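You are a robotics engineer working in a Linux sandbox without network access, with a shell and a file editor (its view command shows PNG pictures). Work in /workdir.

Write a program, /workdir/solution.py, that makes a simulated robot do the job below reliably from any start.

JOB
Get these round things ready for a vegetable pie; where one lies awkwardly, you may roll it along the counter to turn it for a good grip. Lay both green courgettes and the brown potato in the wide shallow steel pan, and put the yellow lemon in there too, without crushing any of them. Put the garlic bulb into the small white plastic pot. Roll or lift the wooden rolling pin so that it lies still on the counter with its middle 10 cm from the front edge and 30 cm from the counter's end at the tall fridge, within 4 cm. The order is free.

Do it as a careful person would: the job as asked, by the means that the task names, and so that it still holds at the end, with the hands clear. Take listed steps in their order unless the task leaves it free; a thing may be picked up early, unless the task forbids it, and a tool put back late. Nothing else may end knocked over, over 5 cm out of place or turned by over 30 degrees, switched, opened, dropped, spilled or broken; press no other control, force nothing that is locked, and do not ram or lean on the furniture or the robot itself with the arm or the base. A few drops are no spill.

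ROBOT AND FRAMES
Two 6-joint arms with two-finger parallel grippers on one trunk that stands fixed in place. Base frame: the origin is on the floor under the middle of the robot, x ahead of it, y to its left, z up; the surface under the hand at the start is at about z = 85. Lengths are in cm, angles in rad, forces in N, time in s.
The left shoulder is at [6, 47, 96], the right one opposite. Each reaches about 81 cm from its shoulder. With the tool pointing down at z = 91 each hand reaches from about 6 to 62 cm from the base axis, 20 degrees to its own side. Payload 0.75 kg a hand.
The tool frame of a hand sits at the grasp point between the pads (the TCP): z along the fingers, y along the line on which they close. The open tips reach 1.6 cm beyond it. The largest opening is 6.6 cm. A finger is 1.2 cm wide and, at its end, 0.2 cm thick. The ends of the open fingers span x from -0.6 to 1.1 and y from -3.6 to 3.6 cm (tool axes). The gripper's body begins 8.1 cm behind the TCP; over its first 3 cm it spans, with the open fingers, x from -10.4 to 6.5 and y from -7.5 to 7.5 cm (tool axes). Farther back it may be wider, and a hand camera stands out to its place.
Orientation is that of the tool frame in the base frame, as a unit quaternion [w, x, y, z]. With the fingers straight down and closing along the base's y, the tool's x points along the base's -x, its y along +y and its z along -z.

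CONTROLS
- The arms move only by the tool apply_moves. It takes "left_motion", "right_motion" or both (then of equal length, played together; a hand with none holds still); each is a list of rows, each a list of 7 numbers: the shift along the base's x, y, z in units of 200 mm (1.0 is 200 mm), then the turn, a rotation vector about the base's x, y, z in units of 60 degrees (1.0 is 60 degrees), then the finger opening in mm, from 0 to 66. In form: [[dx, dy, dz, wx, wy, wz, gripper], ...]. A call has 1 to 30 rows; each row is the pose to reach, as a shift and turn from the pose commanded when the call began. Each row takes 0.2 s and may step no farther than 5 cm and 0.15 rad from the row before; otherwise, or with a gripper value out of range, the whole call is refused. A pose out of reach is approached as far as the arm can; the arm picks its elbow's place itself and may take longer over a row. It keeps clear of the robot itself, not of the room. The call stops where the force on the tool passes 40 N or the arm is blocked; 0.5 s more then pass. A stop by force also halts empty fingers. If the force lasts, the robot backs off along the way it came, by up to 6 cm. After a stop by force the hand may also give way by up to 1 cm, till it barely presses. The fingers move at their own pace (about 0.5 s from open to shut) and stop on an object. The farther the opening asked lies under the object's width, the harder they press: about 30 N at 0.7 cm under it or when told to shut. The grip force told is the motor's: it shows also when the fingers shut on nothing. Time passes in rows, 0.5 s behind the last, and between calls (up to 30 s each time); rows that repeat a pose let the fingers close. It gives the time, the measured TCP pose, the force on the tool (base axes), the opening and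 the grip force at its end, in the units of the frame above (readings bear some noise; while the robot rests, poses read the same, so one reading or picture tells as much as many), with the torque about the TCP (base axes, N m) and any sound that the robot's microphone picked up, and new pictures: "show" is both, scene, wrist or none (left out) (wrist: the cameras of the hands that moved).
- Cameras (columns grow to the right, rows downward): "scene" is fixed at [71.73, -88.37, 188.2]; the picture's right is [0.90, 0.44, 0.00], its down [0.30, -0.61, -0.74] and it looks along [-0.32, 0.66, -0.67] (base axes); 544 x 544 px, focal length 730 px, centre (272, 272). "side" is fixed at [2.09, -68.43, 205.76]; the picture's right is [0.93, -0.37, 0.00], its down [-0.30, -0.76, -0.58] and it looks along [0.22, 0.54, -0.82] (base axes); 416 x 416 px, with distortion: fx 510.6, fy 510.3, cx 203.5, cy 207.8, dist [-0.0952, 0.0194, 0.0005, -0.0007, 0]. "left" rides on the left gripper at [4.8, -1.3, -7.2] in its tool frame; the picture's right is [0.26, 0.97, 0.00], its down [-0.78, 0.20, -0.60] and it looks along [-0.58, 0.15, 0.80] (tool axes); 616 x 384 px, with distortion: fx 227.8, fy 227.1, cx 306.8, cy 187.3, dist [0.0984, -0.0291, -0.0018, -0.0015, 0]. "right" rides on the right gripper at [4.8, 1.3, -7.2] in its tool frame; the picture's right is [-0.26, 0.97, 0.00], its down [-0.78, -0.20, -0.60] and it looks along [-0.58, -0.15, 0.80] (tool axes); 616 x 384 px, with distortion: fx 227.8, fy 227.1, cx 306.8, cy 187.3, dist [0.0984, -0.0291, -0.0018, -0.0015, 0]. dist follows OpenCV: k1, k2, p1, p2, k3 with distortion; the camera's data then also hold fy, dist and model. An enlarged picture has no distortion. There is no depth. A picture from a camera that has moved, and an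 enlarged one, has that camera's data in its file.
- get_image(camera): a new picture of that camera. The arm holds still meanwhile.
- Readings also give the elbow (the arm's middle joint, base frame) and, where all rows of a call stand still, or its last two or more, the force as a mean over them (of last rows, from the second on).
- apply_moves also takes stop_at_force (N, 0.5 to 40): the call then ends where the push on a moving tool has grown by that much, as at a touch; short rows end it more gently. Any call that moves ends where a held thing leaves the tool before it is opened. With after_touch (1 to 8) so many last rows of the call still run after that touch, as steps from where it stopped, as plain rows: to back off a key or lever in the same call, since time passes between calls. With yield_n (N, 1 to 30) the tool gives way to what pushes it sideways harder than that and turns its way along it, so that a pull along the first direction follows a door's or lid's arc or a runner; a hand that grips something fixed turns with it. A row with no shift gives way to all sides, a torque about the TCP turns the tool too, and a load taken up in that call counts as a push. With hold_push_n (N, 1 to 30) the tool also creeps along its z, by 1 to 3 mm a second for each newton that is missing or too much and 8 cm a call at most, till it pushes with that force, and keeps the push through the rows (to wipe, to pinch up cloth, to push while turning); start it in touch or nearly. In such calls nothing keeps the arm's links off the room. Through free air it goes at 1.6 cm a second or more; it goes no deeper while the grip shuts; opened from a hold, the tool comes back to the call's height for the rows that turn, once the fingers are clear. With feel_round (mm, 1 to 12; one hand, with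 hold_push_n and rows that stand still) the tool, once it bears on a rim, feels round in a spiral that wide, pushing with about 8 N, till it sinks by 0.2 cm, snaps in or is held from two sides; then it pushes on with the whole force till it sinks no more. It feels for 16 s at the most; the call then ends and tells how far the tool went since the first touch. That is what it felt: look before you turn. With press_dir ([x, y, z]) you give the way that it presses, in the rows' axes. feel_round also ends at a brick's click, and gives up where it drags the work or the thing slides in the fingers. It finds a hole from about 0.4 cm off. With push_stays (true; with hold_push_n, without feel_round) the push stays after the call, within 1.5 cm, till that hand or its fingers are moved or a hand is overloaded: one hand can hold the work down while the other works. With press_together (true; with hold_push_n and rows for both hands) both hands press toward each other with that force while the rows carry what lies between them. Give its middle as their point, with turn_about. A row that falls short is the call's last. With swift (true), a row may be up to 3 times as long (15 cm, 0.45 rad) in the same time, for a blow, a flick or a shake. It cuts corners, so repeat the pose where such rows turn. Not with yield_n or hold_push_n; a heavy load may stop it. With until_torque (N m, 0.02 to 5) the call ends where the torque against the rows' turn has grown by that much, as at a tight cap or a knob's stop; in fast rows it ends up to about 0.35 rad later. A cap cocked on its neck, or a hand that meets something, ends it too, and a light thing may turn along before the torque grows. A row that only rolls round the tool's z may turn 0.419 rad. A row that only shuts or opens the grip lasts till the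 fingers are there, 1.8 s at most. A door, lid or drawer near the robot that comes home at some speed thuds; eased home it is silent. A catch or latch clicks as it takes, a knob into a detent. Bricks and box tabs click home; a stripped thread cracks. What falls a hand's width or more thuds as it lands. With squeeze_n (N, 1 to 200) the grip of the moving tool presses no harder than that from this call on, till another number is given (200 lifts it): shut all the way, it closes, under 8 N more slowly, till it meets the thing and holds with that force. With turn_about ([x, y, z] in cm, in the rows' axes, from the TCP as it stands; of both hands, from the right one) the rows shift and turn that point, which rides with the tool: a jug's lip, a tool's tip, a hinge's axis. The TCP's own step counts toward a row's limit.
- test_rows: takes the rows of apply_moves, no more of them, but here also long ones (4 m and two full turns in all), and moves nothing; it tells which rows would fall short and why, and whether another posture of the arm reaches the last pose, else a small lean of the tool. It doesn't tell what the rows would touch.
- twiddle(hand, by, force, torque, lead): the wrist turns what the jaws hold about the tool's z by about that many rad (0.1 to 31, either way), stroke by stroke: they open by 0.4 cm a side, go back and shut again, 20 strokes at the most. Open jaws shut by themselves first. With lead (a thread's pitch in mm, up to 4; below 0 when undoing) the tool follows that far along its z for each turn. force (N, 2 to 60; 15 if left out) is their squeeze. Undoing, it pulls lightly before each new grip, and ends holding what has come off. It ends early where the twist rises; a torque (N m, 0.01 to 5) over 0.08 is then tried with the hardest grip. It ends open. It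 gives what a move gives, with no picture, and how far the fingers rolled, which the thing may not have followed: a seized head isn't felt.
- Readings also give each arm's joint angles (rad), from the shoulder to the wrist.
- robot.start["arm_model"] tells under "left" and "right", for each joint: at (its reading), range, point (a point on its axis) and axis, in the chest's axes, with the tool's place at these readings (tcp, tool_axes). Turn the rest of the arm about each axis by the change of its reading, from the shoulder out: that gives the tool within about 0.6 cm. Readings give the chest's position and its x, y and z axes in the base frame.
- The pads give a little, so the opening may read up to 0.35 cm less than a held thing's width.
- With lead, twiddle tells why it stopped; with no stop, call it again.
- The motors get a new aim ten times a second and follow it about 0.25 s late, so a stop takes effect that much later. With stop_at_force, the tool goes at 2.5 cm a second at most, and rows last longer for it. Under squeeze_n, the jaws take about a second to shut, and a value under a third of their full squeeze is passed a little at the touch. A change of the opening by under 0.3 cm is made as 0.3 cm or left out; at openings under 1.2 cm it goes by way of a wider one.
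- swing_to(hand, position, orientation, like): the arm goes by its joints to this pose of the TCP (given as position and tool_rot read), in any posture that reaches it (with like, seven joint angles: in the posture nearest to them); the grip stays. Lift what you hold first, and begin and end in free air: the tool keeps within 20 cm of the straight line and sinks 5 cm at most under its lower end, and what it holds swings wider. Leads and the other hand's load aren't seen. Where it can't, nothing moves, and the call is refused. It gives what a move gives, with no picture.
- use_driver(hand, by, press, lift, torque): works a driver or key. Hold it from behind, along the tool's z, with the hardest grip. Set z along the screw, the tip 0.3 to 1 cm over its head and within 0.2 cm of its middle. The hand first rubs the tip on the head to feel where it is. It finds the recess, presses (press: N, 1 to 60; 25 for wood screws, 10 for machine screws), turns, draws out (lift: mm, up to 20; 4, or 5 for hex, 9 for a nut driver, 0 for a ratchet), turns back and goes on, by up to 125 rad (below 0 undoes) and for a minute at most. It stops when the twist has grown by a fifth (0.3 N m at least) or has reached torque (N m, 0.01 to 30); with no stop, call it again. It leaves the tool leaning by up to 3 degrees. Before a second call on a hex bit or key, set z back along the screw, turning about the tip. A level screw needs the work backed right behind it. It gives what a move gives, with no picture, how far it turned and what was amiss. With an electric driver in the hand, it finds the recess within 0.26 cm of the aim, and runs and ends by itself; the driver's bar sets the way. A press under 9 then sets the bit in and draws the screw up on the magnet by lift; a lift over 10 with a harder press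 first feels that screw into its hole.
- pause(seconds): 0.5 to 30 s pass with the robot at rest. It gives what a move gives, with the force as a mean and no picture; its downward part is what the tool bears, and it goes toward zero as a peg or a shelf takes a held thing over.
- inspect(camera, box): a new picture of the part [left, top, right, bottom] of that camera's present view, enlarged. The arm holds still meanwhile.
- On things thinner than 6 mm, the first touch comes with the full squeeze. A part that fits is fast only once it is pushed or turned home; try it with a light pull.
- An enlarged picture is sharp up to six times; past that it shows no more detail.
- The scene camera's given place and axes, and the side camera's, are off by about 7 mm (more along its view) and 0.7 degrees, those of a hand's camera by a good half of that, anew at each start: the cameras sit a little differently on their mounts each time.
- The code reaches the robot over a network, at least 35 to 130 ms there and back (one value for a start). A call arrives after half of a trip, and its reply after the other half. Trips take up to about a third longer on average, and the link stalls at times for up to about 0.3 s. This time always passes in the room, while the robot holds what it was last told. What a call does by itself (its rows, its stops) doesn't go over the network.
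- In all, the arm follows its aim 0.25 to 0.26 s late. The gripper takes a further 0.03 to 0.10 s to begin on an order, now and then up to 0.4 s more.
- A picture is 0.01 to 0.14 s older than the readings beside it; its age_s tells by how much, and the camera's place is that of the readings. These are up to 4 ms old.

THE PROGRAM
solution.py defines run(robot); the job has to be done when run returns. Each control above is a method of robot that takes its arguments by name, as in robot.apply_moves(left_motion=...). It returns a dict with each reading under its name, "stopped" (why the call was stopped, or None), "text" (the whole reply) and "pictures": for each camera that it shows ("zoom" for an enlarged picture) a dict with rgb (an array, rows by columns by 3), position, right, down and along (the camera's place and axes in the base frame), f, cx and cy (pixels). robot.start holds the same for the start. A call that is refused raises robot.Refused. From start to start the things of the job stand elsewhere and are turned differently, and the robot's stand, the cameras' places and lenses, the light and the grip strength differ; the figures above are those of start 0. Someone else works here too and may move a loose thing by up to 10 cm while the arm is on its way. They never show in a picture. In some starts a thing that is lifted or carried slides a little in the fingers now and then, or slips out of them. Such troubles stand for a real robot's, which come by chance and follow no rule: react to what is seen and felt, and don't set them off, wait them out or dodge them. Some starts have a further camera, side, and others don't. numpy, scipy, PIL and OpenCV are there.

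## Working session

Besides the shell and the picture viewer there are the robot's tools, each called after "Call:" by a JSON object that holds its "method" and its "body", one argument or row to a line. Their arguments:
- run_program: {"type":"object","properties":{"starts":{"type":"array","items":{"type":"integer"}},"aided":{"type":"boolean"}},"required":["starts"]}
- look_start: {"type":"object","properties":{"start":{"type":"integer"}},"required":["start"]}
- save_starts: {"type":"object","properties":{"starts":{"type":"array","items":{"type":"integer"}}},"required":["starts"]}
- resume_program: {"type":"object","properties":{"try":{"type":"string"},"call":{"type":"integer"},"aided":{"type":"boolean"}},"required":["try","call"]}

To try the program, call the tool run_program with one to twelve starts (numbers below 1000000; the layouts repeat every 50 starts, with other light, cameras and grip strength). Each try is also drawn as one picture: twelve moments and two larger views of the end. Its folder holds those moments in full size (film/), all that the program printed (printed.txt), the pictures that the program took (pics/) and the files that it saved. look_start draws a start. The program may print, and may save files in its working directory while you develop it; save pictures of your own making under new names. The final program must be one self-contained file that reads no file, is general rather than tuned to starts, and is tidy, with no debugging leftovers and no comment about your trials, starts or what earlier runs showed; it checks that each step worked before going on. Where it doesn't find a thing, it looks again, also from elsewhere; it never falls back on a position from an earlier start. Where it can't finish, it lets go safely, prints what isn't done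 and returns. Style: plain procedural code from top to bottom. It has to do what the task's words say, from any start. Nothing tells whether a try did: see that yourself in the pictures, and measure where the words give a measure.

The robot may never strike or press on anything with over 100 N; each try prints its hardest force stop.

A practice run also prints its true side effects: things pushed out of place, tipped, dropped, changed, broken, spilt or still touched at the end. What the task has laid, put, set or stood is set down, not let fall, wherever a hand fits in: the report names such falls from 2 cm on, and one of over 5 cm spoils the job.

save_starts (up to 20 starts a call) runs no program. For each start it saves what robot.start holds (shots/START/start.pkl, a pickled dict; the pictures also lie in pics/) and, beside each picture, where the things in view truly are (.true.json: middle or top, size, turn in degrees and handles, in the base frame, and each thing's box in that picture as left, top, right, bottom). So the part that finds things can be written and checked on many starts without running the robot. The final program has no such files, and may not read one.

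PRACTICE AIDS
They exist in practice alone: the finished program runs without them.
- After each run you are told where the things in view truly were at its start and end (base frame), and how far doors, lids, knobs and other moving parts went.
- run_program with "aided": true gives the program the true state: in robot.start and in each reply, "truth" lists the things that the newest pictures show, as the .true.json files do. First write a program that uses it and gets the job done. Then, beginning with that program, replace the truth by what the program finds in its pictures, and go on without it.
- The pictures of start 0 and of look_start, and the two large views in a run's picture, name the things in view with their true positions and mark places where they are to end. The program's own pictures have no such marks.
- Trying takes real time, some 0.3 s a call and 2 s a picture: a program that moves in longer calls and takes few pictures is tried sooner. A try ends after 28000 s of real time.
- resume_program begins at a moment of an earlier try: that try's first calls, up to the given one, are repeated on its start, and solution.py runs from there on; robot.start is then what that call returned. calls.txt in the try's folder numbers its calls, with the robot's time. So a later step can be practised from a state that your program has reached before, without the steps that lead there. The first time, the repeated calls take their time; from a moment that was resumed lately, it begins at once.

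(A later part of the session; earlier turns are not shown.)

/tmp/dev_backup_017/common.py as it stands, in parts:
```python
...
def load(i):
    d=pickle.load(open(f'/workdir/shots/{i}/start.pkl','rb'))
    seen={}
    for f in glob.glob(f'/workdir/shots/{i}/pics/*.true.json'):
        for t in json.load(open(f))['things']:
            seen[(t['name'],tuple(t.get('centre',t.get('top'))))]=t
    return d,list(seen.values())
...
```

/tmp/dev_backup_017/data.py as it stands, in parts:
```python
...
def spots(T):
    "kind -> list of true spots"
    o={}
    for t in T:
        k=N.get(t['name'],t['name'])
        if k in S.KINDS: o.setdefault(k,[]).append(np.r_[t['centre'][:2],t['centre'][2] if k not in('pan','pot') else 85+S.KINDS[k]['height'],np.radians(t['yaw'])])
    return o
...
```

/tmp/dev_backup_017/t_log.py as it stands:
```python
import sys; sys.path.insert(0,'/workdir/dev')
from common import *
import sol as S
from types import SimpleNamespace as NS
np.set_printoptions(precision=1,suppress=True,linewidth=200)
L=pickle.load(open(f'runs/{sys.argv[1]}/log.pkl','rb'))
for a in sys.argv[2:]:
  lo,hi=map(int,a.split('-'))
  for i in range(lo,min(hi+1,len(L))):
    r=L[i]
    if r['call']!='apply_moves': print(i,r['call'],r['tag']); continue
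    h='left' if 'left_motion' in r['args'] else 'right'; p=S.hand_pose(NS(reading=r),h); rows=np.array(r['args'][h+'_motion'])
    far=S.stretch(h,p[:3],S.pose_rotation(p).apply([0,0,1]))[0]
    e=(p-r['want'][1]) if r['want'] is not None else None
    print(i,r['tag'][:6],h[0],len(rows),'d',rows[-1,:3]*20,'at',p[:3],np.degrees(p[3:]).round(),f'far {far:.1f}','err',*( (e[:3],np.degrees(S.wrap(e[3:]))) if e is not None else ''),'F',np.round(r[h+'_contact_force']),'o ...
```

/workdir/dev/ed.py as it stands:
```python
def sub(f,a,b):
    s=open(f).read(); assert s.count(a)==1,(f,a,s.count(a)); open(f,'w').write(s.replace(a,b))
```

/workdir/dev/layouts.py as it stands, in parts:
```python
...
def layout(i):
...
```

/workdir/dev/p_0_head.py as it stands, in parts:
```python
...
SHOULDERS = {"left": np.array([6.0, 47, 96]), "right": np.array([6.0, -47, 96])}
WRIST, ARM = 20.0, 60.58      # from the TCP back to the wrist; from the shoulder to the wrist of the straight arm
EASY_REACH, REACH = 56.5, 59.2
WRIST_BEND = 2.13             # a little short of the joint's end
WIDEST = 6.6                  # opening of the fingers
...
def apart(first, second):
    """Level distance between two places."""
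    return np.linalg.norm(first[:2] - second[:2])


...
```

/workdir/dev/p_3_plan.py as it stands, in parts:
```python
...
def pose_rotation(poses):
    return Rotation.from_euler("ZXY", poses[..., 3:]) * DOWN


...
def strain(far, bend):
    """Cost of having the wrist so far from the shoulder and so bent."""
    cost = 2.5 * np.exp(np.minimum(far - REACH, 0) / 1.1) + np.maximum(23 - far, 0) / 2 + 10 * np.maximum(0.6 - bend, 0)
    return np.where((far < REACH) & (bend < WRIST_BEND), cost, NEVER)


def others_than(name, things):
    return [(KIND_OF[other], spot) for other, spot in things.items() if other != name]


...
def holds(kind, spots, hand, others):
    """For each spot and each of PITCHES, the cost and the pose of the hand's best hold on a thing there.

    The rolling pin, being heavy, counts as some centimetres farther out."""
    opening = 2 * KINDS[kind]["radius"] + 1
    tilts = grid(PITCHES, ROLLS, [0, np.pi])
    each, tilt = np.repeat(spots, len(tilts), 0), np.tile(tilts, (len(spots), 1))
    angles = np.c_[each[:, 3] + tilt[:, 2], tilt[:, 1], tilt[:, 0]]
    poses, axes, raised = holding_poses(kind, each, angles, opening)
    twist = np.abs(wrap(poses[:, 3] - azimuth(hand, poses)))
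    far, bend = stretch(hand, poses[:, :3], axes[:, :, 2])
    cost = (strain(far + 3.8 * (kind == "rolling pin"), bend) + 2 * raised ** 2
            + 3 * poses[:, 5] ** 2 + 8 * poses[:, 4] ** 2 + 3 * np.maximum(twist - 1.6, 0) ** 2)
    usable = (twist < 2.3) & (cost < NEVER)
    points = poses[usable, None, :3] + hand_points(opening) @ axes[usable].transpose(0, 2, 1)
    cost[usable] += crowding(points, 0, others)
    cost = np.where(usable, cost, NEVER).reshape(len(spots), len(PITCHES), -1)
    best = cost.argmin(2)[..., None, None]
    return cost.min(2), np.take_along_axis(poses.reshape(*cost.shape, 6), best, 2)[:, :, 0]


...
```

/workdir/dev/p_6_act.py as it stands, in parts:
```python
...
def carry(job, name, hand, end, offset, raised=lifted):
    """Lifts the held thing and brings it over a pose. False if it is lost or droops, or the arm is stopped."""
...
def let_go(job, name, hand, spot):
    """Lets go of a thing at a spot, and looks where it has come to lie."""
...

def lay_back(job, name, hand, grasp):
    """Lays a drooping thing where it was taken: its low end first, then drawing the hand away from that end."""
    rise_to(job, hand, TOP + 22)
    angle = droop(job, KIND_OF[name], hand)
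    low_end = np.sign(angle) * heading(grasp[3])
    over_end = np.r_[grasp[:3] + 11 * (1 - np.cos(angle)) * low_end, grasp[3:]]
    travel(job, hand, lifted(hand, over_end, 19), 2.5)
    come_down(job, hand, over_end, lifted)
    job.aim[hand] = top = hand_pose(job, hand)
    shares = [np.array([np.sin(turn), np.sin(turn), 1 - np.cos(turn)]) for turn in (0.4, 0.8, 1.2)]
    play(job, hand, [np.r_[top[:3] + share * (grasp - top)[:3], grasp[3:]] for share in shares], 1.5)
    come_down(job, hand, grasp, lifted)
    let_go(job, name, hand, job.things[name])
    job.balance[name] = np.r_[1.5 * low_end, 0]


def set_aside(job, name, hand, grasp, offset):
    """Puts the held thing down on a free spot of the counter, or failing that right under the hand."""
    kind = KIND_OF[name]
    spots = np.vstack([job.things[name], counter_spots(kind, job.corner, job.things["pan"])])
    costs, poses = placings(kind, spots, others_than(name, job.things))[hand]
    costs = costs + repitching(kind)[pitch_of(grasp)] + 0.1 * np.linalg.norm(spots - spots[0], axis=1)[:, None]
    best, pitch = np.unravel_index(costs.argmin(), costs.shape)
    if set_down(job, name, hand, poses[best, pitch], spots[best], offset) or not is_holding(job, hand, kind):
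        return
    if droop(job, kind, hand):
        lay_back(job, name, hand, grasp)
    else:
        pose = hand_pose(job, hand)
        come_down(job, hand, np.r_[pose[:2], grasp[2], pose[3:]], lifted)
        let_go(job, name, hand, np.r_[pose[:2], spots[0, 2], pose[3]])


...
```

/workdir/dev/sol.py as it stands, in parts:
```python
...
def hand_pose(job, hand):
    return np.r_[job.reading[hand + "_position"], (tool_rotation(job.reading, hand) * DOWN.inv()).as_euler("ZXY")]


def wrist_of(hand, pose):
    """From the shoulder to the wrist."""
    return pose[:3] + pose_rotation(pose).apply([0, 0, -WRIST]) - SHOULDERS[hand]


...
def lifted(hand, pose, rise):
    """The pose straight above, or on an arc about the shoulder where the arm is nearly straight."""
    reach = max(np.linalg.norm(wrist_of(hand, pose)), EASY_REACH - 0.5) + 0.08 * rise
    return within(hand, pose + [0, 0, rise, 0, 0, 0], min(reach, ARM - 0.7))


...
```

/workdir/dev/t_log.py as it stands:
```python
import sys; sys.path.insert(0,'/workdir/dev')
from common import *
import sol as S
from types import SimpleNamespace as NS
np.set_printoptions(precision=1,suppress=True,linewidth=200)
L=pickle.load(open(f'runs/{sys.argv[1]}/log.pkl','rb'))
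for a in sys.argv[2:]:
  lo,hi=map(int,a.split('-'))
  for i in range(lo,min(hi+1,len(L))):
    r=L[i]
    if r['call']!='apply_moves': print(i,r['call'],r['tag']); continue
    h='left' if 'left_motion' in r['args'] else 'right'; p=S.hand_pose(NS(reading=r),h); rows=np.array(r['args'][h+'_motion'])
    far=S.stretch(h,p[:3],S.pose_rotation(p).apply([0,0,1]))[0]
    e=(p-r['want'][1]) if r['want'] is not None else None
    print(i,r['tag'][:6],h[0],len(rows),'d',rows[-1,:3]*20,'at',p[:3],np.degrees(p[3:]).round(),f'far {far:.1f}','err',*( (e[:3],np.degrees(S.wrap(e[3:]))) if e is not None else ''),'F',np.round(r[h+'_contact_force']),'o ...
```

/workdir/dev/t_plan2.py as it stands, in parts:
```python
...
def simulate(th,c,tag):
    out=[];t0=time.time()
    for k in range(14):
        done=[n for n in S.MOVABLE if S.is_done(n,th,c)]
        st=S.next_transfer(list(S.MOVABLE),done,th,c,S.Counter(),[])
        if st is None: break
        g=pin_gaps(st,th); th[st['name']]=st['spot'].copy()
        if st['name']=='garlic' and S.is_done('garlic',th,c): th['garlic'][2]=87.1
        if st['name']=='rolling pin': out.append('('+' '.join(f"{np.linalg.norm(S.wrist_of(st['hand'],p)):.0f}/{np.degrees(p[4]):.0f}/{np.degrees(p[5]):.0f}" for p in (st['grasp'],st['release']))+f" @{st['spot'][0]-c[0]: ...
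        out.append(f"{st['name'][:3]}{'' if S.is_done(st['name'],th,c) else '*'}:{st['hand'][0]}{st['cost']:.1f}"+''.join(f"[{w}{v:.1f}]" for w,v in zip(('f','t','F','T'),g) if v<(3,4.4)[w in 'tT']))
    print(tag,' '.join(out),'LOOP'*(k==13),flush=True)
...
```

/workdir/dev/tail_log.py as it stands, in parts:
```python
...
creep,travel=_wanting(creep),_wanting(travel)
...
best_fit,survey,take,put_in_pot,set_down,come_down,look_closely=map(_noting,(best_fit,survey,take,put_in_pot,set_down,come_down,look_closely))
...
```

```bash
cd /workdir/dev; export OMP_NUM_THREADS=1; python3 - <<'E'
from ed import sub
sub('p_0_head.py','''WRIST_BEND = 2.13 ''','''PIN_REACH, PIN_LEVER = 55.9, 57.0     # with the rolling pin: to the wrist, and level to the middle of the hand
WRIST_BEND = 2.13 ''')
sub('p_3_plan.py','''def others_than(name, things):''','''def burden(hand, positions, pointing, far):
    """Cost of holding the heavy rolling pin so far out that the shoulder may not lift it."""
    lever = np.linalg.norm((positions - WRIST / 2 * pointing - SHOULDERS[hand])[..., :2], axis=-1)
    excess = np.maximum(far - PIN_REACH, lever - PIN_LEVER)
    return 4 * np.exp(np.minimum(excess, 1)) + 8 * np.maximum(excess - 1, 0)


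def others_than(name, things):''')
sub('p_3_plan.py','''hand's best hold on a thing there.

    The rolling pin, being heavy, counts as some centimetres farther out."""''','''hand's best hold on a thing there."""''')
sub('p_3_plan.py','''    cost = (strain(far + 3.8 * (kind == "rolling pin"), bend) + 2 * raised ** 2
''','''    cost = (strain(far, bend) + (kind == "rolling pin") * burden(hand, poses[:, :3], axes[:, :, 2], far)
''')
sub('p_3_plan.py','''            + 3 * poses[:, 5] ** 2 + 8 * poses[:, 4] ** 2 + 3 * np.maximum(twist - 1.6, 0) ** 2)''','''            + 2 * raised ** 2 + 3 * poses[:, 5] ** 2 + 8 * poses[:, 4] ** 2 + 3 * np.maximum(twist - 1.6, 0) ** 2)''')
sub('p_6_act.py','''"""Puts the held thing down on a free spot of the counter, or failing that right under the hand."""''','''"""Puts the held thing down on a free spot of the counter, or failing that where it was taken."""''')
sub('p_6_act.py','''        lay_back(job, name, hand, grasp)
    else:
        pose = hand_pose(job, hand)
        come_down(job, hand, np.r_[pose[:2], grasp[2], pose[3:]], lifted)
        let_go(job, name, hand, np.r_[pose[:2], spots[0, 2], pose[3]])
''','''        lay_back(job, name, hand, grasp)
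        return
    if apart(hand_pose(job, hand), grasp) > 15:
        carry(job, name, hand, grasp, offset)
    travel(job, hand, lifted(hand, grasp, max(hand_pose(job, hand)[2] - grasp[2], 3)), 1.5)
    come_down(job, hand, grasp, lifted)
    let_go(job, name, hand, job.things[name])
''')
sub('t_plan2.py','''f"{np.linalg.norm(S.wrist_of(st['hand'],p)):.0f}/''','''f"L{np.linalg.norm((p[:3]-S.pose_rotation(p).apply([0,0,10])-S.SHOULDERS[st['hand']])[:2]):.1f}/{np.linalg.norm(S.wrist_of(st['hand'],p)):.0f}/''')
E
./build.sh tail_log.py 2>&1 | tail -2; cat build.sh; awk 'length>120' p_*.py; cut -c1-230 /tmp/plans_v2.txt | sed -n '1,44p' | awk '{n=0; for(i=1;i<=NF;i++) if($i~/^(lem|gar|fir|sec|pot|rol)/) {n++; split($i,a,":"); c=substr(a[2],2)+0; if(c>m[NR]) m[NR]=c}; printf "%s:%d/%.0f ", $1,n,m[NR]}'; echo
(python3 t_plan2.py $(seq 0 2 43) > /tmp/pa.txt &) ; timeout 570 python3 t_plan2.py $(seq 1 2 43) > /tmp/pb.txt; sleep 5; cat /tmp/pa.txt /tmp/pb.txt | sort -n > /tmp/plans_v3.txt; wc -l /tmp/plans_v3.txt
```

```text
cat: tail_log.py: No such file or directory
#!/bin/bash
# usage: build.sh [tail]  -> solution.py (with optional dev tail) and dev/sol.py (importable)
cd /workdir; cat dev/p_*.py > dev/sol.py; cat dev/sol.py $1 > solution.py
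0:7/6 1:8/7 2:6/5 3:7/4 4:8/9 5:6/4 6:6/4 7:7/8 8:7/4 9:7/8 10:7/16 11:7/6 12:6/5 13:8/7 14:6/4 15:7/7 16:7/10 17:7/6 18:7/8 19:7/5 20:6/5 21:7/10 22:8/5 23:6/5 24:6/4 25:8/8 26:8/9 27:7/6 28:6/4 29:8/10 30:7/18 31:8/9 32:8/9 33:8/14 34:6/5 35:6/8 36:7/6 37:7/8 38:6/2 39:6/4 40:7/7 41:9/13 42:7/9 43:9/12 
44 /tmp/plans_v3.txt
```

```bash
cd /workdir/dev; ./build.sh dev/tail_log.py; python3 - <<'E'
import re
a={l.split()[0]:l for l in open('/tmp/plans_v2.txt')}; b={l.split()[0]:l for l in open('/tmp/plans_v3.txt')}
seq=lambda l:re.findall(r'((?:lem|gar|fir|sec|pot|rol)\*?:[lr])([\d.]+)',l)
for k in sorted(b,key=int):
    sa,sb=seq(a[k]),seq(b[k])
    L=max(map(float,re.findall(r'L([\d.]+)/',b[k])))
    ch=[x for x,_ in sa]!=[x for x,_ in sb]
    if ch or L>56.3: print('CH' if ch else '  ',f'{L}',b[k].strip()[:235])
E
```

```text
CH 52.8 2 lem:r0.1[t3.7] gar:l0.7 fir:r2.7 sec:l4.2 pot:r5.3[f1.9] (L38.4/38/0/-12 L52.8/52/0/-12 @10,2,60) rol*:r2.5 (L51.1/52/0/0 L32.7/35/0/0 @10,25,90) rol:l0.1
CH 55.2 11 gar:l0.0 lem:r0.4 fir:r0.7 pot:l3.7 sec*:l6.2 sec:r4.0 (L38.8/37/0/-22 L55.2/53/0/-22 @6,6,75) rol*:r6.8 (L48.2/50/0/0 L39.8/41/0/0 @10,20,79) rol:l0.2
CH 53.4 14 gar:l0.0 lem:r0.2 fir:r0.8 pot:r4.0 sec:l4.3 (L41.5/42/-10/0 L51.7/53/0/0 @6,-2,90) rol*:r5.7 (L53.4/53/0/-12 L35.3/36/0/-12 @10,25,90) rol:l0.5
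CH 52.8 19 gar:l0.0 lem:r0.1 fir:r0.4 sec:r4.9 pot*:l4.1 pot:r2.1 (L36.1/36/0/-12 L52.8/52/0/-12 @10,2,60) rol*:r2.5 (L51.1/52/0/0 L32.7/35/0/0 @10,25,90) rol:l0.1
   56.6 26 gar:l1.4 lem:r2.7 pot:l4.5 fir:r6.4 (L56.6/51/10/-37 L39.3/41/0/-37 @8,24,60) rol*:l12.4 sec*:l8.8[F2.4] sec:r5.9[f2.4] (L39.4/41/0/0 L43.6/45/0/0 @10,20,90) rol:l0.0
CH 55.9 41 gar:l0.1 lem:r0.5 fir:r1.7 pot:l2.2 (L55.9/52/20/-22 L36.2/37/0/-22 @8,22,60) rol*:l14.4 sec*:l8.6 sec:r4.0 (L36.9/39/0/0 L43.4/45/0/0 @10,15,84) rol:l0.2
CH 54.1 43 lem:r2.0 gar:l2.4 fir:r8.0 (L43.2/43/0/-12 L52.9/53/0/-12 @6,-2,105) rol*:r14.2 (L54.1/52/0/-22 L44.9/46/0/-22 @14,22,45) rol*:l3.1 pot*:l8.2 pot:r6.1 sec*:l11.7[F2.9] sec:r7.9[f2.5] (L45.5/47/0/0 L40.6/42/0/0 @10,25,90) rol:l0.0
```

```bash
cd /workdir/dev; grep -E '^(11|14|41|43|26) ' /tmp/plans_v2.txt | cut -c1-250; grep -E '^(13|29|25|31|30) ' /tmp/plans_v3.txt | cut -c1-250; python3 - <<'E'
from layouts import *
for i in (11,14,43):
    th,c=layout(i); print(i,'corner',c.round(1),'pin',th['rolling pin'].round(2),'pan',th['pan'].round(2))
E
grep -l . /workdir/runs/030_*/printed.txt | head -12 | while read f; do echo $f $(head -c 200 $f); done
```

```text
11 gar:l0.0 lem:r0.4 fir:r0.7 pot:l3.7 sec*:l6.2 sec:r4.0 (54/10/-30 37/0/-30 @10,20,79) rol:l4.3 
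14 gar:l0.0 lem:r0.2 fir:r0.8 pot:r4.0 sec:l4.3 (55/10/-37 32/0/-37 @10,25,90) rol:l4.3 
26 gar:l1.4 lem:r2.7 pot:l4.5 fir:r6.4 (53/10/-30 41/0/-30 @8,24,60) rol*:l9.1 sec*:l8.8[F2.4] sec:r5.9[f2.4] (41/0/0 45/0/0 @10,20,90) rol:l0.0 
41 gar:l0.1 lem:r0.5 fir:r1.7 pot:l2.2 (46/-20/0 39/0/0 @10,-24,120) rol*:r12.8 sec*:l6.8 sec:r4.4 (38/0/-12 52/0/-12 @6,2,75) rol*:r5.3 (51/10/0 45/0/0 @10,15,84) rol:l0.6 
43 lem:r2.0 gar:l2.4 fir:r8.0 (55/20/-37 45/0/-37 @14,22,45) rol*:l8.0 pot*:l8.2 pot:r6.1 sec*:l11.7[F2.9] sec:r7.9[f2.5] (47/0/0 42/0/0 @10,25,90) rol:l0.0 
13 lem:r0.5 fir:r2.0 pot:r2.1 gar:l3.0 sec*:l6.9 sec:r4.8 (L29.3/30/0/-12 L53.7/53/0/-12 @10,0,90) rol*:r3.1 (L53.7/53/0/-12 L38.4/39/0/-12 @10,20,90) rol:l0.5 
25 gar:l0.0 lem:r2.2 fir:r3.0 pot:l4.1 (L47.1/48/0/0 L49.2/51/0/0 @8,-6,120) rol*:r13.9 sec*:l8.1 sec:r5.8 (L54.8/51/0/-30 L39.8/38/0/-30 @10,15,90) rol:l2.1 
29 gar:l0.1 lem:r0.1 fir:r1.9[t3.4] pot:l2.9 (L55.9/50/10/-37 L34.9/36/0/-37 @8,24,60) rol*:l13.4 sec*:l7.3 sec:r2.1 (L35.5/37/0/0 L39.8/41/0/0 @10,20,90) rol:l0.0 
30 lem:r2.5 gar:l2.9[t4.3] fir:r11.7 pot:l13.8 (L53.2/52/10/-12 L39.1/41/0/-12 @9,26,56) rol:l5.3 sec*:l18.4 sec:r16.1 
31 lem:r0.2 fir:r2.1 pot:l2.1 gar:l2.6 (L55.4/51/10/-30 L35.1/37/0/-30 @9,26,56) rol:l9.5 sec*:l8.9 fir:r4.9 sec:r2.8 
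11 corner [25. 50. 85.  0.] pin [ 29.1  -12.4   87.6   -1.57] pan [ 52.   -11.1   91.5    0.19]
14 corner [25. 55. 85.  0.] pin [ 32.2 -13.6  87.6  -1.5] pan [51.8  -9.5  91.5  -1.62]
43 corner [30. 55. 85.  0.] pin [ 35.4  -13.2   87.6   -1.76] pan [ 6.47e+01 -9.70e+00  9.15e+01 -7.00e-02]
/workdir/runs/030_start552/printed.txt PAN@30 lem:r gar:l fir:r sec:l pot:r rol:l All is in place.
/workdir/runs/030_start560/printed.txt PAN@30 gar:l pot:l lem:r sec:l fir:r rol:l fir:r fir:l All is in place.
/workdir/runs/030_start561/printed.txt PAN@30 gar:l lem:r fir:r pot:l sec:l sec:r STOP 181 stopped in row 11 (left hand):; STOP 182 stopped in row 10 (left hand):; rol:l All is in place.
/workdir/runs/030_start563/printed.txt PAN@30 lem:r pot:r gar:l sec:r fir:l fir:r rol:r rol:l All is in place.
/workdir/runs/030_start564/printed.txt PAN@30 gar:l lem:r fir:r pot:r sec:l rol:l All is in place.
/workdir/runs/030_start569/printed.txt PAN@30 gar:l lem:r fir:r sec:r pot:l pot:r rol:l All is in place.
/workdir/runs/030_start572/printed.txt PAN@29 gar:l pot:l fir:l lem:r lem:l sec:r sec:l rol:l All is in place.
/workdir/runs/030_start575/printed.txt PAN@30 SEARCH garlic@35 gar:l lem:r pot:l fir:r rol:r sec:l sec:r rol:l All is in place.
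/workdir/runs/030_start579/printed.txt PAN@30 gar:l lem:r fir:r pot:l rol:l sec:l sec:r rol:l All is in place.
/workdir/runs/030_start581/printed.txt PAN@30 lem:r sec:r pot:l gar:l rol:l fir:l sec:r fir:r rol:l All is in place.
```

Call:
{"method": "run_program", "body": {
  "starts": [93,143,611,614,91,76,629,631,602,80]
}}

```text
start 93: the program ran to its end; ended at 537 s after 281 calls; force stops 0; side effects: none; picture: runs/033_start93/film.png
truly, at the start (base frame, cm): courgette middle [54.2, -28.7, 87.1], turned 0.0 degrees; wide steel pan middle [64.7, -9.7, 88.2], turned -4.0 degrees; courgette middle [57.4, 11.1, 87.1], turned -174.0 degrees; unpeeled potato middle [34.1, 29.7, 87.4], turned 68.0 degrees; garlic middle [49.8, 21.8, 87.1], turned 120.0 degrees; deli pot middle [68.1, 22.5, 88.1], turned 73.0 degrees; lemon middle [37.0, -54.8, 87.6], turned 155.0 degrees; rolling pin middle [35.4, -13.2, 87.6], turned -101.0 degrees; cooled counter top top [71.0, -40.0, 85.0], turned -90.0 degrees
truly, at the end (base frame, cm): courgette middle [60.8, -17.9, 87.5], turned -3.0 degrees; wide steel pan middle [64.5, -10.3, 88.2], turned -4.0 degrees; courgette middle [63.1, -5.5, 87.1], turned 177.0 degrees; unpeeled potato middle [68.1, -12.0, 87.8], turned -118.0 degrees; garlic middle [68.5, 23.1, 87.5], turned 121.0 degrees; deli pot middle [67.6, 22.8, 88.1], turned 73.0 degrees; lemon middle [54.9, -10.7, 87.9], turned 161.0 degrees; rolling pin middle [38.8, 25.7, 87.5], turned -89.0 degrees; cooled counter top top [71.0, -40.0, 85.0], turned -90.0 degrees
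truly, parts that move: top cold drawer slides from 0 (shut) to 460 (open) mm: 0 at the start, 0 to 0 on the way, 0 at the end
PAN@30 SEARCH potato@35 SEARCH garlic@39 gar:l lem:r fir:r rol:r rol:l pot:l pot:r sec:l sec:r rol:l All is in place.

start 143: the program ran to its end; ended at 553 s after 289 calls; force stops 0; side effects: none; picture: runs/033_start143/film.png
truly, at the start (base frame, cm): courgette middle [54.2, -28.7, 87.1], turned 0.0 degrees; wide steel pan middle [64.7, -9.7, 88.2], turned -4.0 degrees; courgette middle [57.4, 11.1, 87.1], turned -174.0 degrees; unpeeled potato middle [34.1, 29.7, 87.4], turned 68.0 degrees; garlic middle [49.8, 21.8, 87.1], turned 120.0 degrees; deli pot middle [68.1, 22.5, 88.1], turned 73.0 degrees; lemon middle [37.0, -54.8, 87.6], turned 155.0 degrees; rolling pin middle [35.4, -13.2, 87.6], turned -101.0 degrees; cooled counter top top [71.0, -40.0, 85.0], turned -90.0 degrees; wiping cloth middle [45.2, -80.1, 85.0], its own corners [[31.3, -69.4, 85.1], [34.2, -93.2, 85.1], [58.2, -90.5, 85.1], [55.4, -66.8, 85.1]], 100% lying open; mince portion middle [66.0, -68.0, 88.9], turned 56.0 degrees; mince portion middle [66.0, -58.0, 88.9], turned 67.0 degrees
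truly, at the end (base frame, cm): courgette middle [60.3, -17.0, 87.5], turned -3.0 degrees; wide steel pan middle [64.4, -9.7, 88.2], turned -4.0 degrees; courgette middle [62.6, -4.2, 87.1], turned -3.0 degrees; unpeeled potato middle [65.6, -11.1, 87.8], turned -120.0 degrees; garlic middle [68.2, 22.5, 87.4], turned 59.0 degrees; deli pot middle [67.9, 22.5, 88.1], turned 73.0 degrees; lemon middle [54.2, -9.3, 87.9], turned 177.0 degrees; rolling pin middle [39.9, 24.8, 87.6], turned 90.0 degrees; cooled counter top top [71.0, -40.0, 85.0], turned -90.0 degrees
truly, parts that move: top cold drawer slides from 0 (shut) to 460 (open) mm: 0 at the start, 0 to 0 on the way, 0 at the end
PAN@31 gar:l lem:r fir:r pot:l pot:r rol:r rol:l sec:l sec:r rol:l All is in place.

start 611: the program ran to its end; ended at 387 s after 224 calls; force stops 0; side effects: none; picture: runs/033_start611/film.png
truly, at the start (base frame, cm): courgette middle [48.8, -34.1, 87.1], turned -10.0 degrees; wide steel pan middle [52.0, -11.1, 88.2], turned 11.0 degrees; courgette middle [45.0, 11.3, 87.1], turned 12.0 degrees; unpeeled potato middle [30.1, 28.2, 87.4], turned -30.0 degrees; garlic middle [44.1, 18.9, 87.1], turned -84.0 degrees; deli pot middle [51.8, 30.6, 88.1], turned -134.0 degrees; lemon middle [38.8, -48.2, 87.6], turned -164.0 degrees; rolling pin middle [29.1, -12.4, 87.6], turned -90.0 degrees; cooled counter top top [66.0, -45.0, 85.0], turned -90.0 degrees
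truly, at the end (base frame, cm): courgette middle [51.0, -11.3, 87.5], turned 89.0 degrees; wide steel pan middle [52.0, -11.1, 88.2], turned 11.0 degrees; courgette middle [57.1, -10.2, 87.2], turned -110.0 degrees; unpeeled potato middle [44.5, -6.6, 87.8], turned -67.0 degrees; garlic middle [50.9, 29.8, 87.4], turned -14.0 degrees; deli pot middle [51.7, 30.3, 88.1], turned -133.0 degrees; lemon middle [44.0, -17.7, 87.9], turned -166.0 degrees; rolling pin middle [35.4, 20.0, 87.5], turned -101.0 degrees; cooled counter top top [66.0, -45.0, 85.0], turned -90.0 degrees
truly, parts that move: top cold drawer slides from 0 (shut) to 460 (open) mm: 0 at the start, 0 to 0 on the way, 0 at the end
PAN@30 gar:l lem:r fir:r pot:l sec:l sec:r rol:r rol:l All is in place.

start 614: the program ran to its end; ended at 355 s after 202 calls; force stops 0; side effects: none; picture: runs/033_start614/film.png
truly, at the start (base frame, cm): courgette middle [52.1, -32.9, 87.1], turned -4.0 degrees; wide steel pan middle [51.8, -9.5, 88.2], turned -93.0 degrees; courgette middle [52.6, 22.0, 87.1], turned 164.0 degrees; unpeeled potato middle [28.3, 19.6, 87.4], turned 90.0 degrees; garlic middle [38.4, 25.7, 87.1], turned -7.0 degrees; deli pot middle [52.9, 33.8, 88.1], turned 101.0 degrees; lemon middle [39.2, -41.6, 87.6], turned 77.0 degrees; rolling pin middle [32.2, -13.6, 87.6], turned -86.0 degrees; cooled counter top top [66.0, -40.0, 85.0], turned -90.0 degrees
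truly, at the end (base frame, cm): courgette middle [51.6, -9.8, 87.5], turned -17.0 degrees; wide steel pan middle [51.8, -9.5, 88.2], turned -93.0 degrees; courgette middle [52.1, -1.4, 87.1], turned 149.0 degrees; unpeeled potato middle [54.6, -18.1, 87.8], turned 101.0 degrees; garlic middle [53.2, 34.4, 87.4], turned -32.0 degrees; deli pot middle [52.8, 34.1, 88.1], turned 99.0 degrees; lemon middle [44.1, -15.3, 87.9], turned 0.0 degrees; rolling pin middle [35.3, 24.6, 87.6], turned -89.0 degrees; cooled counter top top [66.0, -40.0, 85.0], turned -90.0 degrees
truly, parts that move: top cold drawer slides from 0 (shut) to 460 (open) mm: 0 at the start, 0 to 0 on the way, 0 at the end
PAN@30 SEARCH potato@35 gar:l lem:r sec:r fir:l pot:r rol:r rol:l All is in place.

start 91: the program ran to its end; ended at 396 s after 227 calls; force stops 0; side effects: none; picture: runs/033_start91/film.png
truly, at the start (base frame, cm): courgette middle [43.0, -35.9, 87.1], turned -83.0 degrees; wide steel pan middle [54.2, -6.4, 88.2], turned -3.0 degrees; courgette middle [57.1, 19.5, 87.1], turned 8.0 degrees; unpeeled potato middle [39.5, 23.2, 87.4], turned -173.0 degrees; garlic middle [36.8, 38.6, 87.1], turned 125.0 degrees; deli pot middle [59.2, 34.4, 88.1], turned 157.0 degrees; lemon middle [32.4, -42.5, 87.6], turned -125.0 degrees; rolling pin middle [32.9, -7.1, 87.6], turned -91.0 degrees; cooled counter top top [66.0, -50.0, 85.0], turned -90.0 degrees
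truly, at the end (base frame, cm): courgette middle [53.4, -6.7, 87.5], turned -107.0 degrees; wide steel pan middle [54.2, -6.4, 88.2], turned -3.0 degrees; courgette middle [61.9, -8.7, 87.5], turned -123.0 degrees; unpeeled potato middle [48.0, -2.0, 87.8], turned 137.0 degrees; garlic middle [59.3, 35.4, 87.4], turned 33.0 degrees; deli pot middle [59.0, 35.1, 88.1], turned 157.0 degrees; lemon middle [44.6, -10.2, 88.0], turned 176.0 degrees; rolling pin middle [34.6, 14.5, 87.6], turned -90.0 degrees; cooled counter top top [66.0, -50.0, 85.0], turned -90.0 degrees
truly, parts that move: top cold drawer slides from 0 (shut) to 460 (open) mm: 0 at the start, 0 to 0 on the way, 0 at the end
PAN@30 gar:l lem:r fir:r pot:l rol:l sec:l sec:r rol:l All is in place.

start 76: the program ran to its end; ended at 465 s after 252 calls; force stops 0; side effects: none; picture: runs/033_start76/film.png
truly, at the start (base frame, cm): courgette middle [60.8, -31.9, 87.1], turned 40.0 degrees; wide steel pan middle [61.1, -5.0, 88.2], turned 173.0 degrees; courgette middle [50.4, 22.6, 87.1], turned 77.0 degrees; unpeeled potato middle [33.5, 31.7, 87.4], turned 60.0 degrees; garlic middle [46.3, 37.6, 87.1], turned 11.0 degrees; deli pot middle [66.7, 27.5, 88.1], turned -60.0 degrees; lemon middle [32.4, -43.4, 87.6], turned -93.0 degrees; rolling pin middle [38.0, -6.3, 87.6], turned -90.0 degrees; cooled counter top top [71.0, -45.0, 85.0], turned -90.0 degrees
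truly, at the end (base frame, cm): courgette middle [59.8, -3.2, 87.5], turned 21.0 degrees; wide steel pan middle [60.8, -4.6, 88.2], turned 173.0 degrees; courgette middle [63.4, -9.9, 87.1], turned 22.0 degrees; unpeeled potato middle [52.0, 1.6, 87.8], turned 6.0 degrees; garlic middle [67.9, 28.3, 87.5], turned 53.0 degrees; deli pot middle [67.4, 28.3, 88.1], turned -48.0 degrees; lemon middle [48.7, -10.7, 87.9], turned 115.0 degrees; rolling pin middle [39.8, 20.1, 87.6], turned -85.0 degrees; cooled counter top top [71.0, -45.0, 85.0], turned -90.0 degrees
truly, parts that move: top cold drawer slides from 0 (shut) to 460 (open) mm: 0 at the start, 0 to 0 on the way, 0 at the end
PAN@30 gar:l lem:r fir:r pot:l rol:l sec:l sec:r sec:r rol:l All is in place.

start 629: the program ran to its end; ended at 395 s after 220 calls; force stops 0; side effects: none; picture: runs/033_start629/film.png
truly, at the start (base frame, cm): courgette middle [41.2, -36.4, 87.1], turned 164.0 degrees; wide steel pan middle [53.6, -7.5, 88.2], turned 89.0 degrees; courgette middle [47.3, 13.6, 87.1], turned 176.0 degrees; unpeeled potato middle [35.0, 31.0, 87.4], turned 93.0 degrees; garlic middle [42.6, 41.2, 87.1], turned 152.0 degrees; deli pot middle [58.2, 30.8, 88.1], turned 38.0 degrees; lemon middle [39.5, -50.2, 87.6], turned -145.0 degrees; rolling pin middle [31.8, -9.0, 87.6], turned -90.0 degrees; cooled counter top top [66.0, -45.0, 85.0], turned -90.0 degrees
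truly, at the end (base frame, cm): courgette middle [54.0, -3.3, 87.5], turned -151.0 degrees; wide steel pan middle [53.6, -7.5, 88.2], turned 89.0 degrees; courgette middle [57.4, -11.7, 87.1], turned 59.0 degrees; unpeeled potato middle [49.2, 0.8, 87.8], turned 96.0 degrees; garlic middle [58.0, 31.2, 87.4], turned 71.0 degrees; deli pot middle [58.2, 30.9, 88.1], turned 37.0 degrees; lemon middle [48.1, -14.5, 88.0], turned 149.0 degrees; rolling pin middle [34.9, 19.9, 87.6], turned -89.0 degrees; cooled counter top top [66.0, -45.0, 85.0], turned -90.0 degrees
truly, parts that move: top cold drawer slides from 0 (shut) to 460 (open) mm: 0 at the start, 0 to 0 on the way, 0 at the end
PAN@30 gar:l lem:r fir:r pot:l rol:l sec:l sec:r rol:l All is in place.

start 631: the program ran to its end; ended at 452 s after 246 calls; force stops 0; side effects: none; picture: runs/033_start631/film.png
truly, at the start (base frame, cm): courgette middle [41.5, -39.9, 87.1], turned 104.0 degrees; wide steel pan middle [54.4, -6.7, 88.2], turned 175.0 degrees; courgette middle [47.1, 16.6, 87.1], turned 1.0 degrees; unpeeled potato middle [29.2, 19.7, 87.4], turned 143.0 degrees; garlic middle [38.1, 29.7, 87.1], turned 27.0 degrees; deli pot middle [67.5, 19.7, 88.1], turned 91.0 degrees; lemon middle [30.9, -55.4, 87.6], turned -135.0 degrees; rolling pin middle [29.3, -8.7, 87.6], turned 92.0 degrees; cooled counter top top [66.0, -40.0, 85.0], turned -90.0 degrees
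truly, at the end (base frame, cm): courgette middle [54.3, -8.5, 87.5], turned 70.0 degrees; wide steel pan middle [54.4, -6.7, 88.2], turned 175.0 degrees; courgette middle [45.4, -7.0, 87.1], turned -77.0 degrees; unpeeled potato middle [49.2, -2.2, 87.8], turned 130.0 degrees; garlic middle [68.2, 20.6, 87.5], turned 2.0 degrees; deli pot middle [67.3, 20.1, 88.1], turned 90.0 degrees; lemon middle [62.4, -11.1, 88.0], turned -161.0 degrees; rolling pin middle [34.2, 25.8, 87.5], turned -82.0 degrees; cooled counter top top [66.0, -40.0, 85.0], turned -90.0 degrees
truly, parts that move: top cold drawer slides from 0 (shut) to 460 (open) mm: 0 at the start, 0 to 0 on the way, 0 at the end
PAN@30 SEARCH garlic@32 lem:r pot:l fir:r lem:r rol:l sec:l sec:r gar:l FAIL@200 rol:l gar:l All is in place.

start 602: the program ran to its end; ended at 363 s after 205 calls; force stops 1, the hardest at 40 N; side effects: none; picture: runs/033_start602/film.png
truly, at the start (base frame, cm): courgette middle [43.1, -43.9, 87.1], turned -95.0 degrees; wide steel pan middle [55.0, -8.3, 88.2], turned -10.0 degrees; courgette middle [42.4, 16.1, 87.1], turned -174.0 degrees; unpeeled potato middle [26.3, 14.6, 87.4], turned 22.0 degrees; garlic middle [46.5, 32.5, 87.1], turned -85.0 degrees; deli pot middle [62.0, 25.2, 88.1], turned -47.0 degrees; lemon middle [32.2, -39.8, 87.6], turned -13.0 degrees; rolling pin middle [27.7, -13.6, 87.6], turned 93.0 degrees; cooled counter top top [61.0, -40.0, 85.0], turned -90.0 degrees
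truly, at the end (base frame, cm): courgette middle [61.8, -11.0, 87.5], turned -112.0 degrees; wide steel pan middle [55.0, -8.3, 88.2], turned -10.0 degrees; courgette middle [50.3, -5.5, 87.5], turned 125.0 degrees; unpeeled potato middle [58.5, -2.1, 87.8], turned 64.0 degrees; garlic middle [62.4, 24.7, 87.4], turned -36.0 degrees; deli pot middle [61.6, 25.0, 88.1], turned -49.0 degrees; lemon middle [46.4, -12.5, 88.0], turned 110.0 degrees; rolling pin middle [30.4, 23.9, 87.6], turned 88.0 degrees; cooled counter top top [61.0, -40.0, 85.0], turned -90.0 degrees
truly, parts that move: top cold drawer slides from 0 (shut) to 460 (open) mm: 0 at the start, 0 to 0 on the way, 0 at the end
PAN@30 lem:r gar:l fir:r sec:l STOP 137 stopped in row 5 (right hand):; pot:r rol:r rol:l All is in place.

start 80: the program ran to its end; ended at 391 s after 205 calls; force stops 0; side effects: none; picture: runs/033_start80/film.png
truly, at the start (base frame, cm): courgette middle [48.4, -32.0, 87.1], turned 98.0 degrees; wide steel pan middle [65.5, -4.2, 88.2], turned 2.0 degrees; courgette middle [56.9, 28.1, 87.1], turned 98.0 degrees; unpeeled potato middle [40.2, 28.5, 87.4], turned 126.0 degrees; garlic middle [49.1, 24.8, 87.1], turned -84.0 degrees; deli pot middle [70.8, 26.8, 88.1], turned 82.0 degrees; lemon middle [33.6, -47.4, 87.6], turned -159.0 degrees; rolling pin middle [38.1, 1.6, 87.6], turned -106.0 degrees; cooled counter top top [71.0, -40.0, 85.0], turned -90.0 degrees
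truly, at the end (base frame, cm): courgette middle [65.3, -10.1, 87.5], turned 31.0 degrees; wide steel pan middle [65.3, -4.4, 88.2], turned 3.0 degrees; courgette middle [62.5, -1.4, 87.1], turned -162.0 degrees; unpeeled potato middle [59.4, 3.1, 87.8], turned 130.0 degrees; garlic middle [71.0, 28.2, 87.5], turned -105.0 degrees; deli pot middle [70.8, 27.2, 88.1], turned 87.0 degrees; lemon middle [56.3, -10.6, 88.0], turned 177.0 degrees; rolling pin middle [39.1, 24.7, 87.5], turned 55.0 degrees; cooled counter top top [71.0, -40.0, 85.0], turned -90.0 degrees
truly, parts that move: top cold drawer slides from 0 (shut) to 460 (open) mm: 0 at the start, 0 to 0 on the way, 0 at the end
PAN@30 lem:r gar:l sec:r pot:l rol:l fir:l fir:r All is in place.
```

```bash
cd /workdir; export OMP_NUM_THREADS=1; python3 dev/t_log.py 033_start631 194-202 | cut -c1-200; python3 dev/t_log.py 033_start602 130-141 | cut -c1-200; python3 - <<'E' | cut -c1-250
import pickle,numpy as np
np.set_printoptions(precision=1,suppress=True)
L=pickle.load(open('runs/033_start631/log.pkl','rb'))
for i in range(28,215):
    for n in L[i].get('notes',[]):
        if n['args'] and isinstance(n['args'][0],str) and n['args'][0]=='garlic' and n['f']=='best_fit': print(i,L[i]['call'],round(n['result'][0],2),n['result'][1])
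E
cat dev/tail_stress.py | head -60
```

```text
194  r 3 d [0. 0. 0.] at [45.7 -6.8 87.5] [100.   0. -12.] far 55.4 err F [6. 6. 3.] op 4.41 0.1  
195  r 2 d [0.  0.  1.2] at [45.5 -7.  87.7] [100.   1. -11.] far 55.4 err [-0.2 -0.2 -1. ] [-0.   0.6  0.5] F [-12. -10.  -5.] op 4.41 0.0  
196  r 4 d [0.2 0.2 2.6] at [45.7 -6.8 89.5] [100.   1. -11.] far 56.2 err [-0.   0.  -0.8] [0.2 0.9 0.5] F [-6. -4. -8.] op 4.41 0.1  
197  r 4 d [-0.6 -0.6  3.7] at [45.2 -7.3 92.6] [100.   2. -11.] far 56.5 err F [-1. -0. -9.] op 4.41 0.0  
198  r 2 d [-0.5 -0.5  2.4] at [44.8 -7.6 95.2] [100.   1. -11.] far 56.7 err F [ 4.  4. -6.] op 4.41 0.0  
199  r 20 d [-38.2 -18.8  14. ] at [  7.  -26.1 112.1] [90.  0. -0.] far 41.7 err [-0.  -0.1  0.1] [ 0.4  0.3 -0.3] F [ 1. 10.  6.] op 6.59 0.1  
200 get_image 
201 get_image 
202  l 21 d [ 28.2   2.3 -12.5] at [ 34.8  28.6 100.4] [60. -0. -1.] far 42.0 err [-0.3  0.5  0.4] [-0.3 -0.  -0.8] F [-0. -1.  5.] op 6.59 0.1  
130  r 18 d [ 13.3  36.6 -12.1] at [19.9  9.8 99.8] [ 31.  -0. -30.] far 56.1 err [-0.4 -0.6 -0.2] [ 0.4 -0.2 -0. ] F [-0.  6.  7.] op 6.57 0.0  
131  r 8 d [-0.2 -0.3  0.1] at [19.9  9.8 99.1] [ 15.   9. -30.] far 55.8 err [-0.1 -0.4 -1.1] [ 0.1 -1.4  0.1] F [ 2. 14.  6.] op 6.57 0.0  
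132  r 7 d [ 3.7  5.2 -6.8] at [23.2 14.6 92.6] [ 15.  10. -30.] far 58.3 err [-0.4 -0.5  0.3] [ 0.1  0.  -0.1] F [ -5. -33.  -4.] op 6.57 0.1  
133  r 4 d [ 0.7  0.6 -2.1] at [23.9 15.4 90.4] [ 11.  10. -30.] far 59.3 err [-0.   0.3 -0.1] [0.6 0.1 0. ] F [ -5. -36.  -3.] op 6.57 0.1  
134  r 2 d [ 0.8  0.1 -1.4] at [24.7 15.6 89.4] [ 10.  11. -30.] far 59.3 err [-0.1  0.   0.4] [-0.3  0.7 -0.1] F [ -2. -12.   2.] op 6.57 0.0  
135  r 2 d [ 0.7  0.3 -1.6] at [25.5 15.9 87.5] [ 11.  10. -30.] far 59.7 err [ 0.1 -0.  -0.3] [-0.2 -0.5 -0.2] F [ -6. -37.  -2.] op 6.57 0.0  
136  r 3 d [0. 0. 0.] at [25.5 15.9 87.5] [ 11.  10. -30.] far 59.8 err F [ -2. -12.   2.] op 5.46 14.9  
137  r 11 d [-0.7 -3.6 12.6] at [25.5 15.1 88.4] [ 11.   8. -29.] far 59.7 err F [-0. -5.  2.] op 5.46 15.1 STOP 
138  r 11 d [-0.6 -3.3 12.6] at [24.9 12.3 98. ] [ 11.   5. -28.] far 60.0 err F [ 3. 17. -5.] op 5.46 15.1  
139  r 2 d [-0.  -0.2  0.5] at [24.9 12.1 98.6] [ 11.   5. -28.] far 60.0 err F [ 0.  3. -9.] op 5.46 14.9  
140  r 22 d [ 4.1 -4.  -0.2] at [ 28.7   8.  100.8] [ 16.   6. -30.] far 56.7 err [-27.5  10.9   0.8] [-34.3   6.4   7.2] F [ -6. -14.  -6.] op 5.36 14.1  
141  r 22 d [ 25.  -12.5   6.2] at [ 53.9  -4.4 108. ] [ 51.   1. -37.] far 59.4 err [-2.4 -1.6  8. ] [0.5 1.4 0.4] F [6. 5. 8.] op 5.36 14.7  
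30 apply_moves 0.53 [ 37.  -13.2  87.1   0. ]
31 apply_moves 0.75 [79.1 37.8 87.1  0. ]
54 get_image 0.07 [71.6 48.4 87.1  0. ]
77 get_image 0.07 [71.3 48.3 87.1  0. ]
103 get_image 0.07 [71.7 48.5 87.1  0. ]
126 get_image 0.07 [72.  48.6 87.1  0. ]
150 get_image 0.07 [71.5 48.4 87.1  0. ]
175 get_image 0.07 [72.1 48.6 87.1  0. ]
200 get_image 0.07 [72.1 48.6 87.1  0. ]
201 get_image 0.72 [41.7 30.2 87.1 -0. ]

MODE='off'
_nt=next_transfer; _shifted=set(); _rng=None
def next_transfer(names,done,things,corner,failures,blocked):
    step=_nt(names,done,things,corner,failures,blocked)
    if step is None or MODE!='move': return step
    name=victim=step['name']
    if _rng.random()<.3 and name!='rolling pin': victim='pot' if name=='garlic' else 'pan'
    if victim in _shifted or _rng.random()<.3 or victim!='pan' and pan_distance(things['pan'],things[victim])<0: return step
    kind=KIND_OF[victim]
    for _ in range(200):
        d=np.r_[_rng.uniform(3,10)*heading(np.array(_rng.uniform(0,7))),_rng.normal()*.15*(_rng.random()<.5)]; new=things[victim]+d
        riders=[n for n in things if victim=='pan' and n!='pan' and pan_distance(things['pan'],things[n])<0]
        if victim=='pan': ok=all(gap_between(KIND_OF[n],things[n],'pan',new)>0 for n in things if n!='pan' and n not in riders) and new[0]<66; d[3]=0
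        else: ok=all(gap_between(kind,new,k,s)>.5 for k,s in others_than(victim,things)) and corner[0]+4<new[0]<66 and new[1]<corner[1]-4
        if ok: break
    else: return step
    keep={n:s.copy() for n,s in things.items()}
    for n in [victim]+riders: things[n]=things[n]+d
    veg=[n for n in names if n in FOR_PAN]; shares=share_pan(veg,done,things,blocked) if name in FOR_PAN else {}
    new=best_transfer([name],things,corner,shares,[n for n in names if n!='rolling pin' and not is_done(n,things,corner)],failures)
    if new['cost']>20: things.update(keep); return step
    _shifted.add(victim); print(f'[{victim[:3]} {d[0]:.0f},{d[1]:.0f}]',end='')
    return new
_run2=run
def run(robot):
    global _rng
    _rng=np.random.default_rng(int(abs(robot.start['left_position'][0])*100)); _run2(robot)

_carry=carry; _dropped=set()
def carry(job,name,hand,*a,**k):
    R=job.robot
    if MODE=='slip' and name not in _dropped and _rng.random()<.4:
        _dropped.add(name); which=[int(_rng.integers(2))]
        def am(**kw):
            rows=np.array(kw[hand+'_motion'])
            if len(rows)>4:
                which[0]-=1
                if which[0]==-1:
                    n=int(_rng.integers(3,len(rows))); rows=np.vstack([rows[:n],rows[n-1],rows[n-1],rows[n-1],rows[n-1]]); rows[n-1:n+2,6]=66
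                    print(f'[drop {name[:3]}@{len(R.log)}]',end=''); r=Spy.__getattr__(R,'apply_moves')(**{hand+'_motion':rows.tolist()},show='none'); return dict(r,stopped='left the tool')
            return Spy.__getattr__(R,'apply_moves')(**kw)
        R.apply_moves=am
    try: return _carry(job,name,hand,*a,**k)
    finally: R.__dict__.pop('apply_moves',None)

_take=take; _off=set()
def take(job,name,hand,grasp):
    if MODE=='off' and 'courg' in name and name not in _off:
        _off.add(name); d=_rng.choice([-1,1])*_rng.uniform(3.3,4.5); print(f'[off {d:.1f}]',end='')
        global pose_on; keep=pose_on
        def pose_on(kind,spot,like,opening,offset=None):
            p=keep(kind,spot,like,opening,offset); p[:3]+=d*heading(p[3]); return p
        try:
            ok=_take(job,name,hand,grasp)
            if ok: job.things[name]=job.things[name]+np.r_[d*heading(hand_pose(job,hand)[3]),0]
            return ok
        finally: pose_on=keep
    return _take(job,name,hand,grasp)
```

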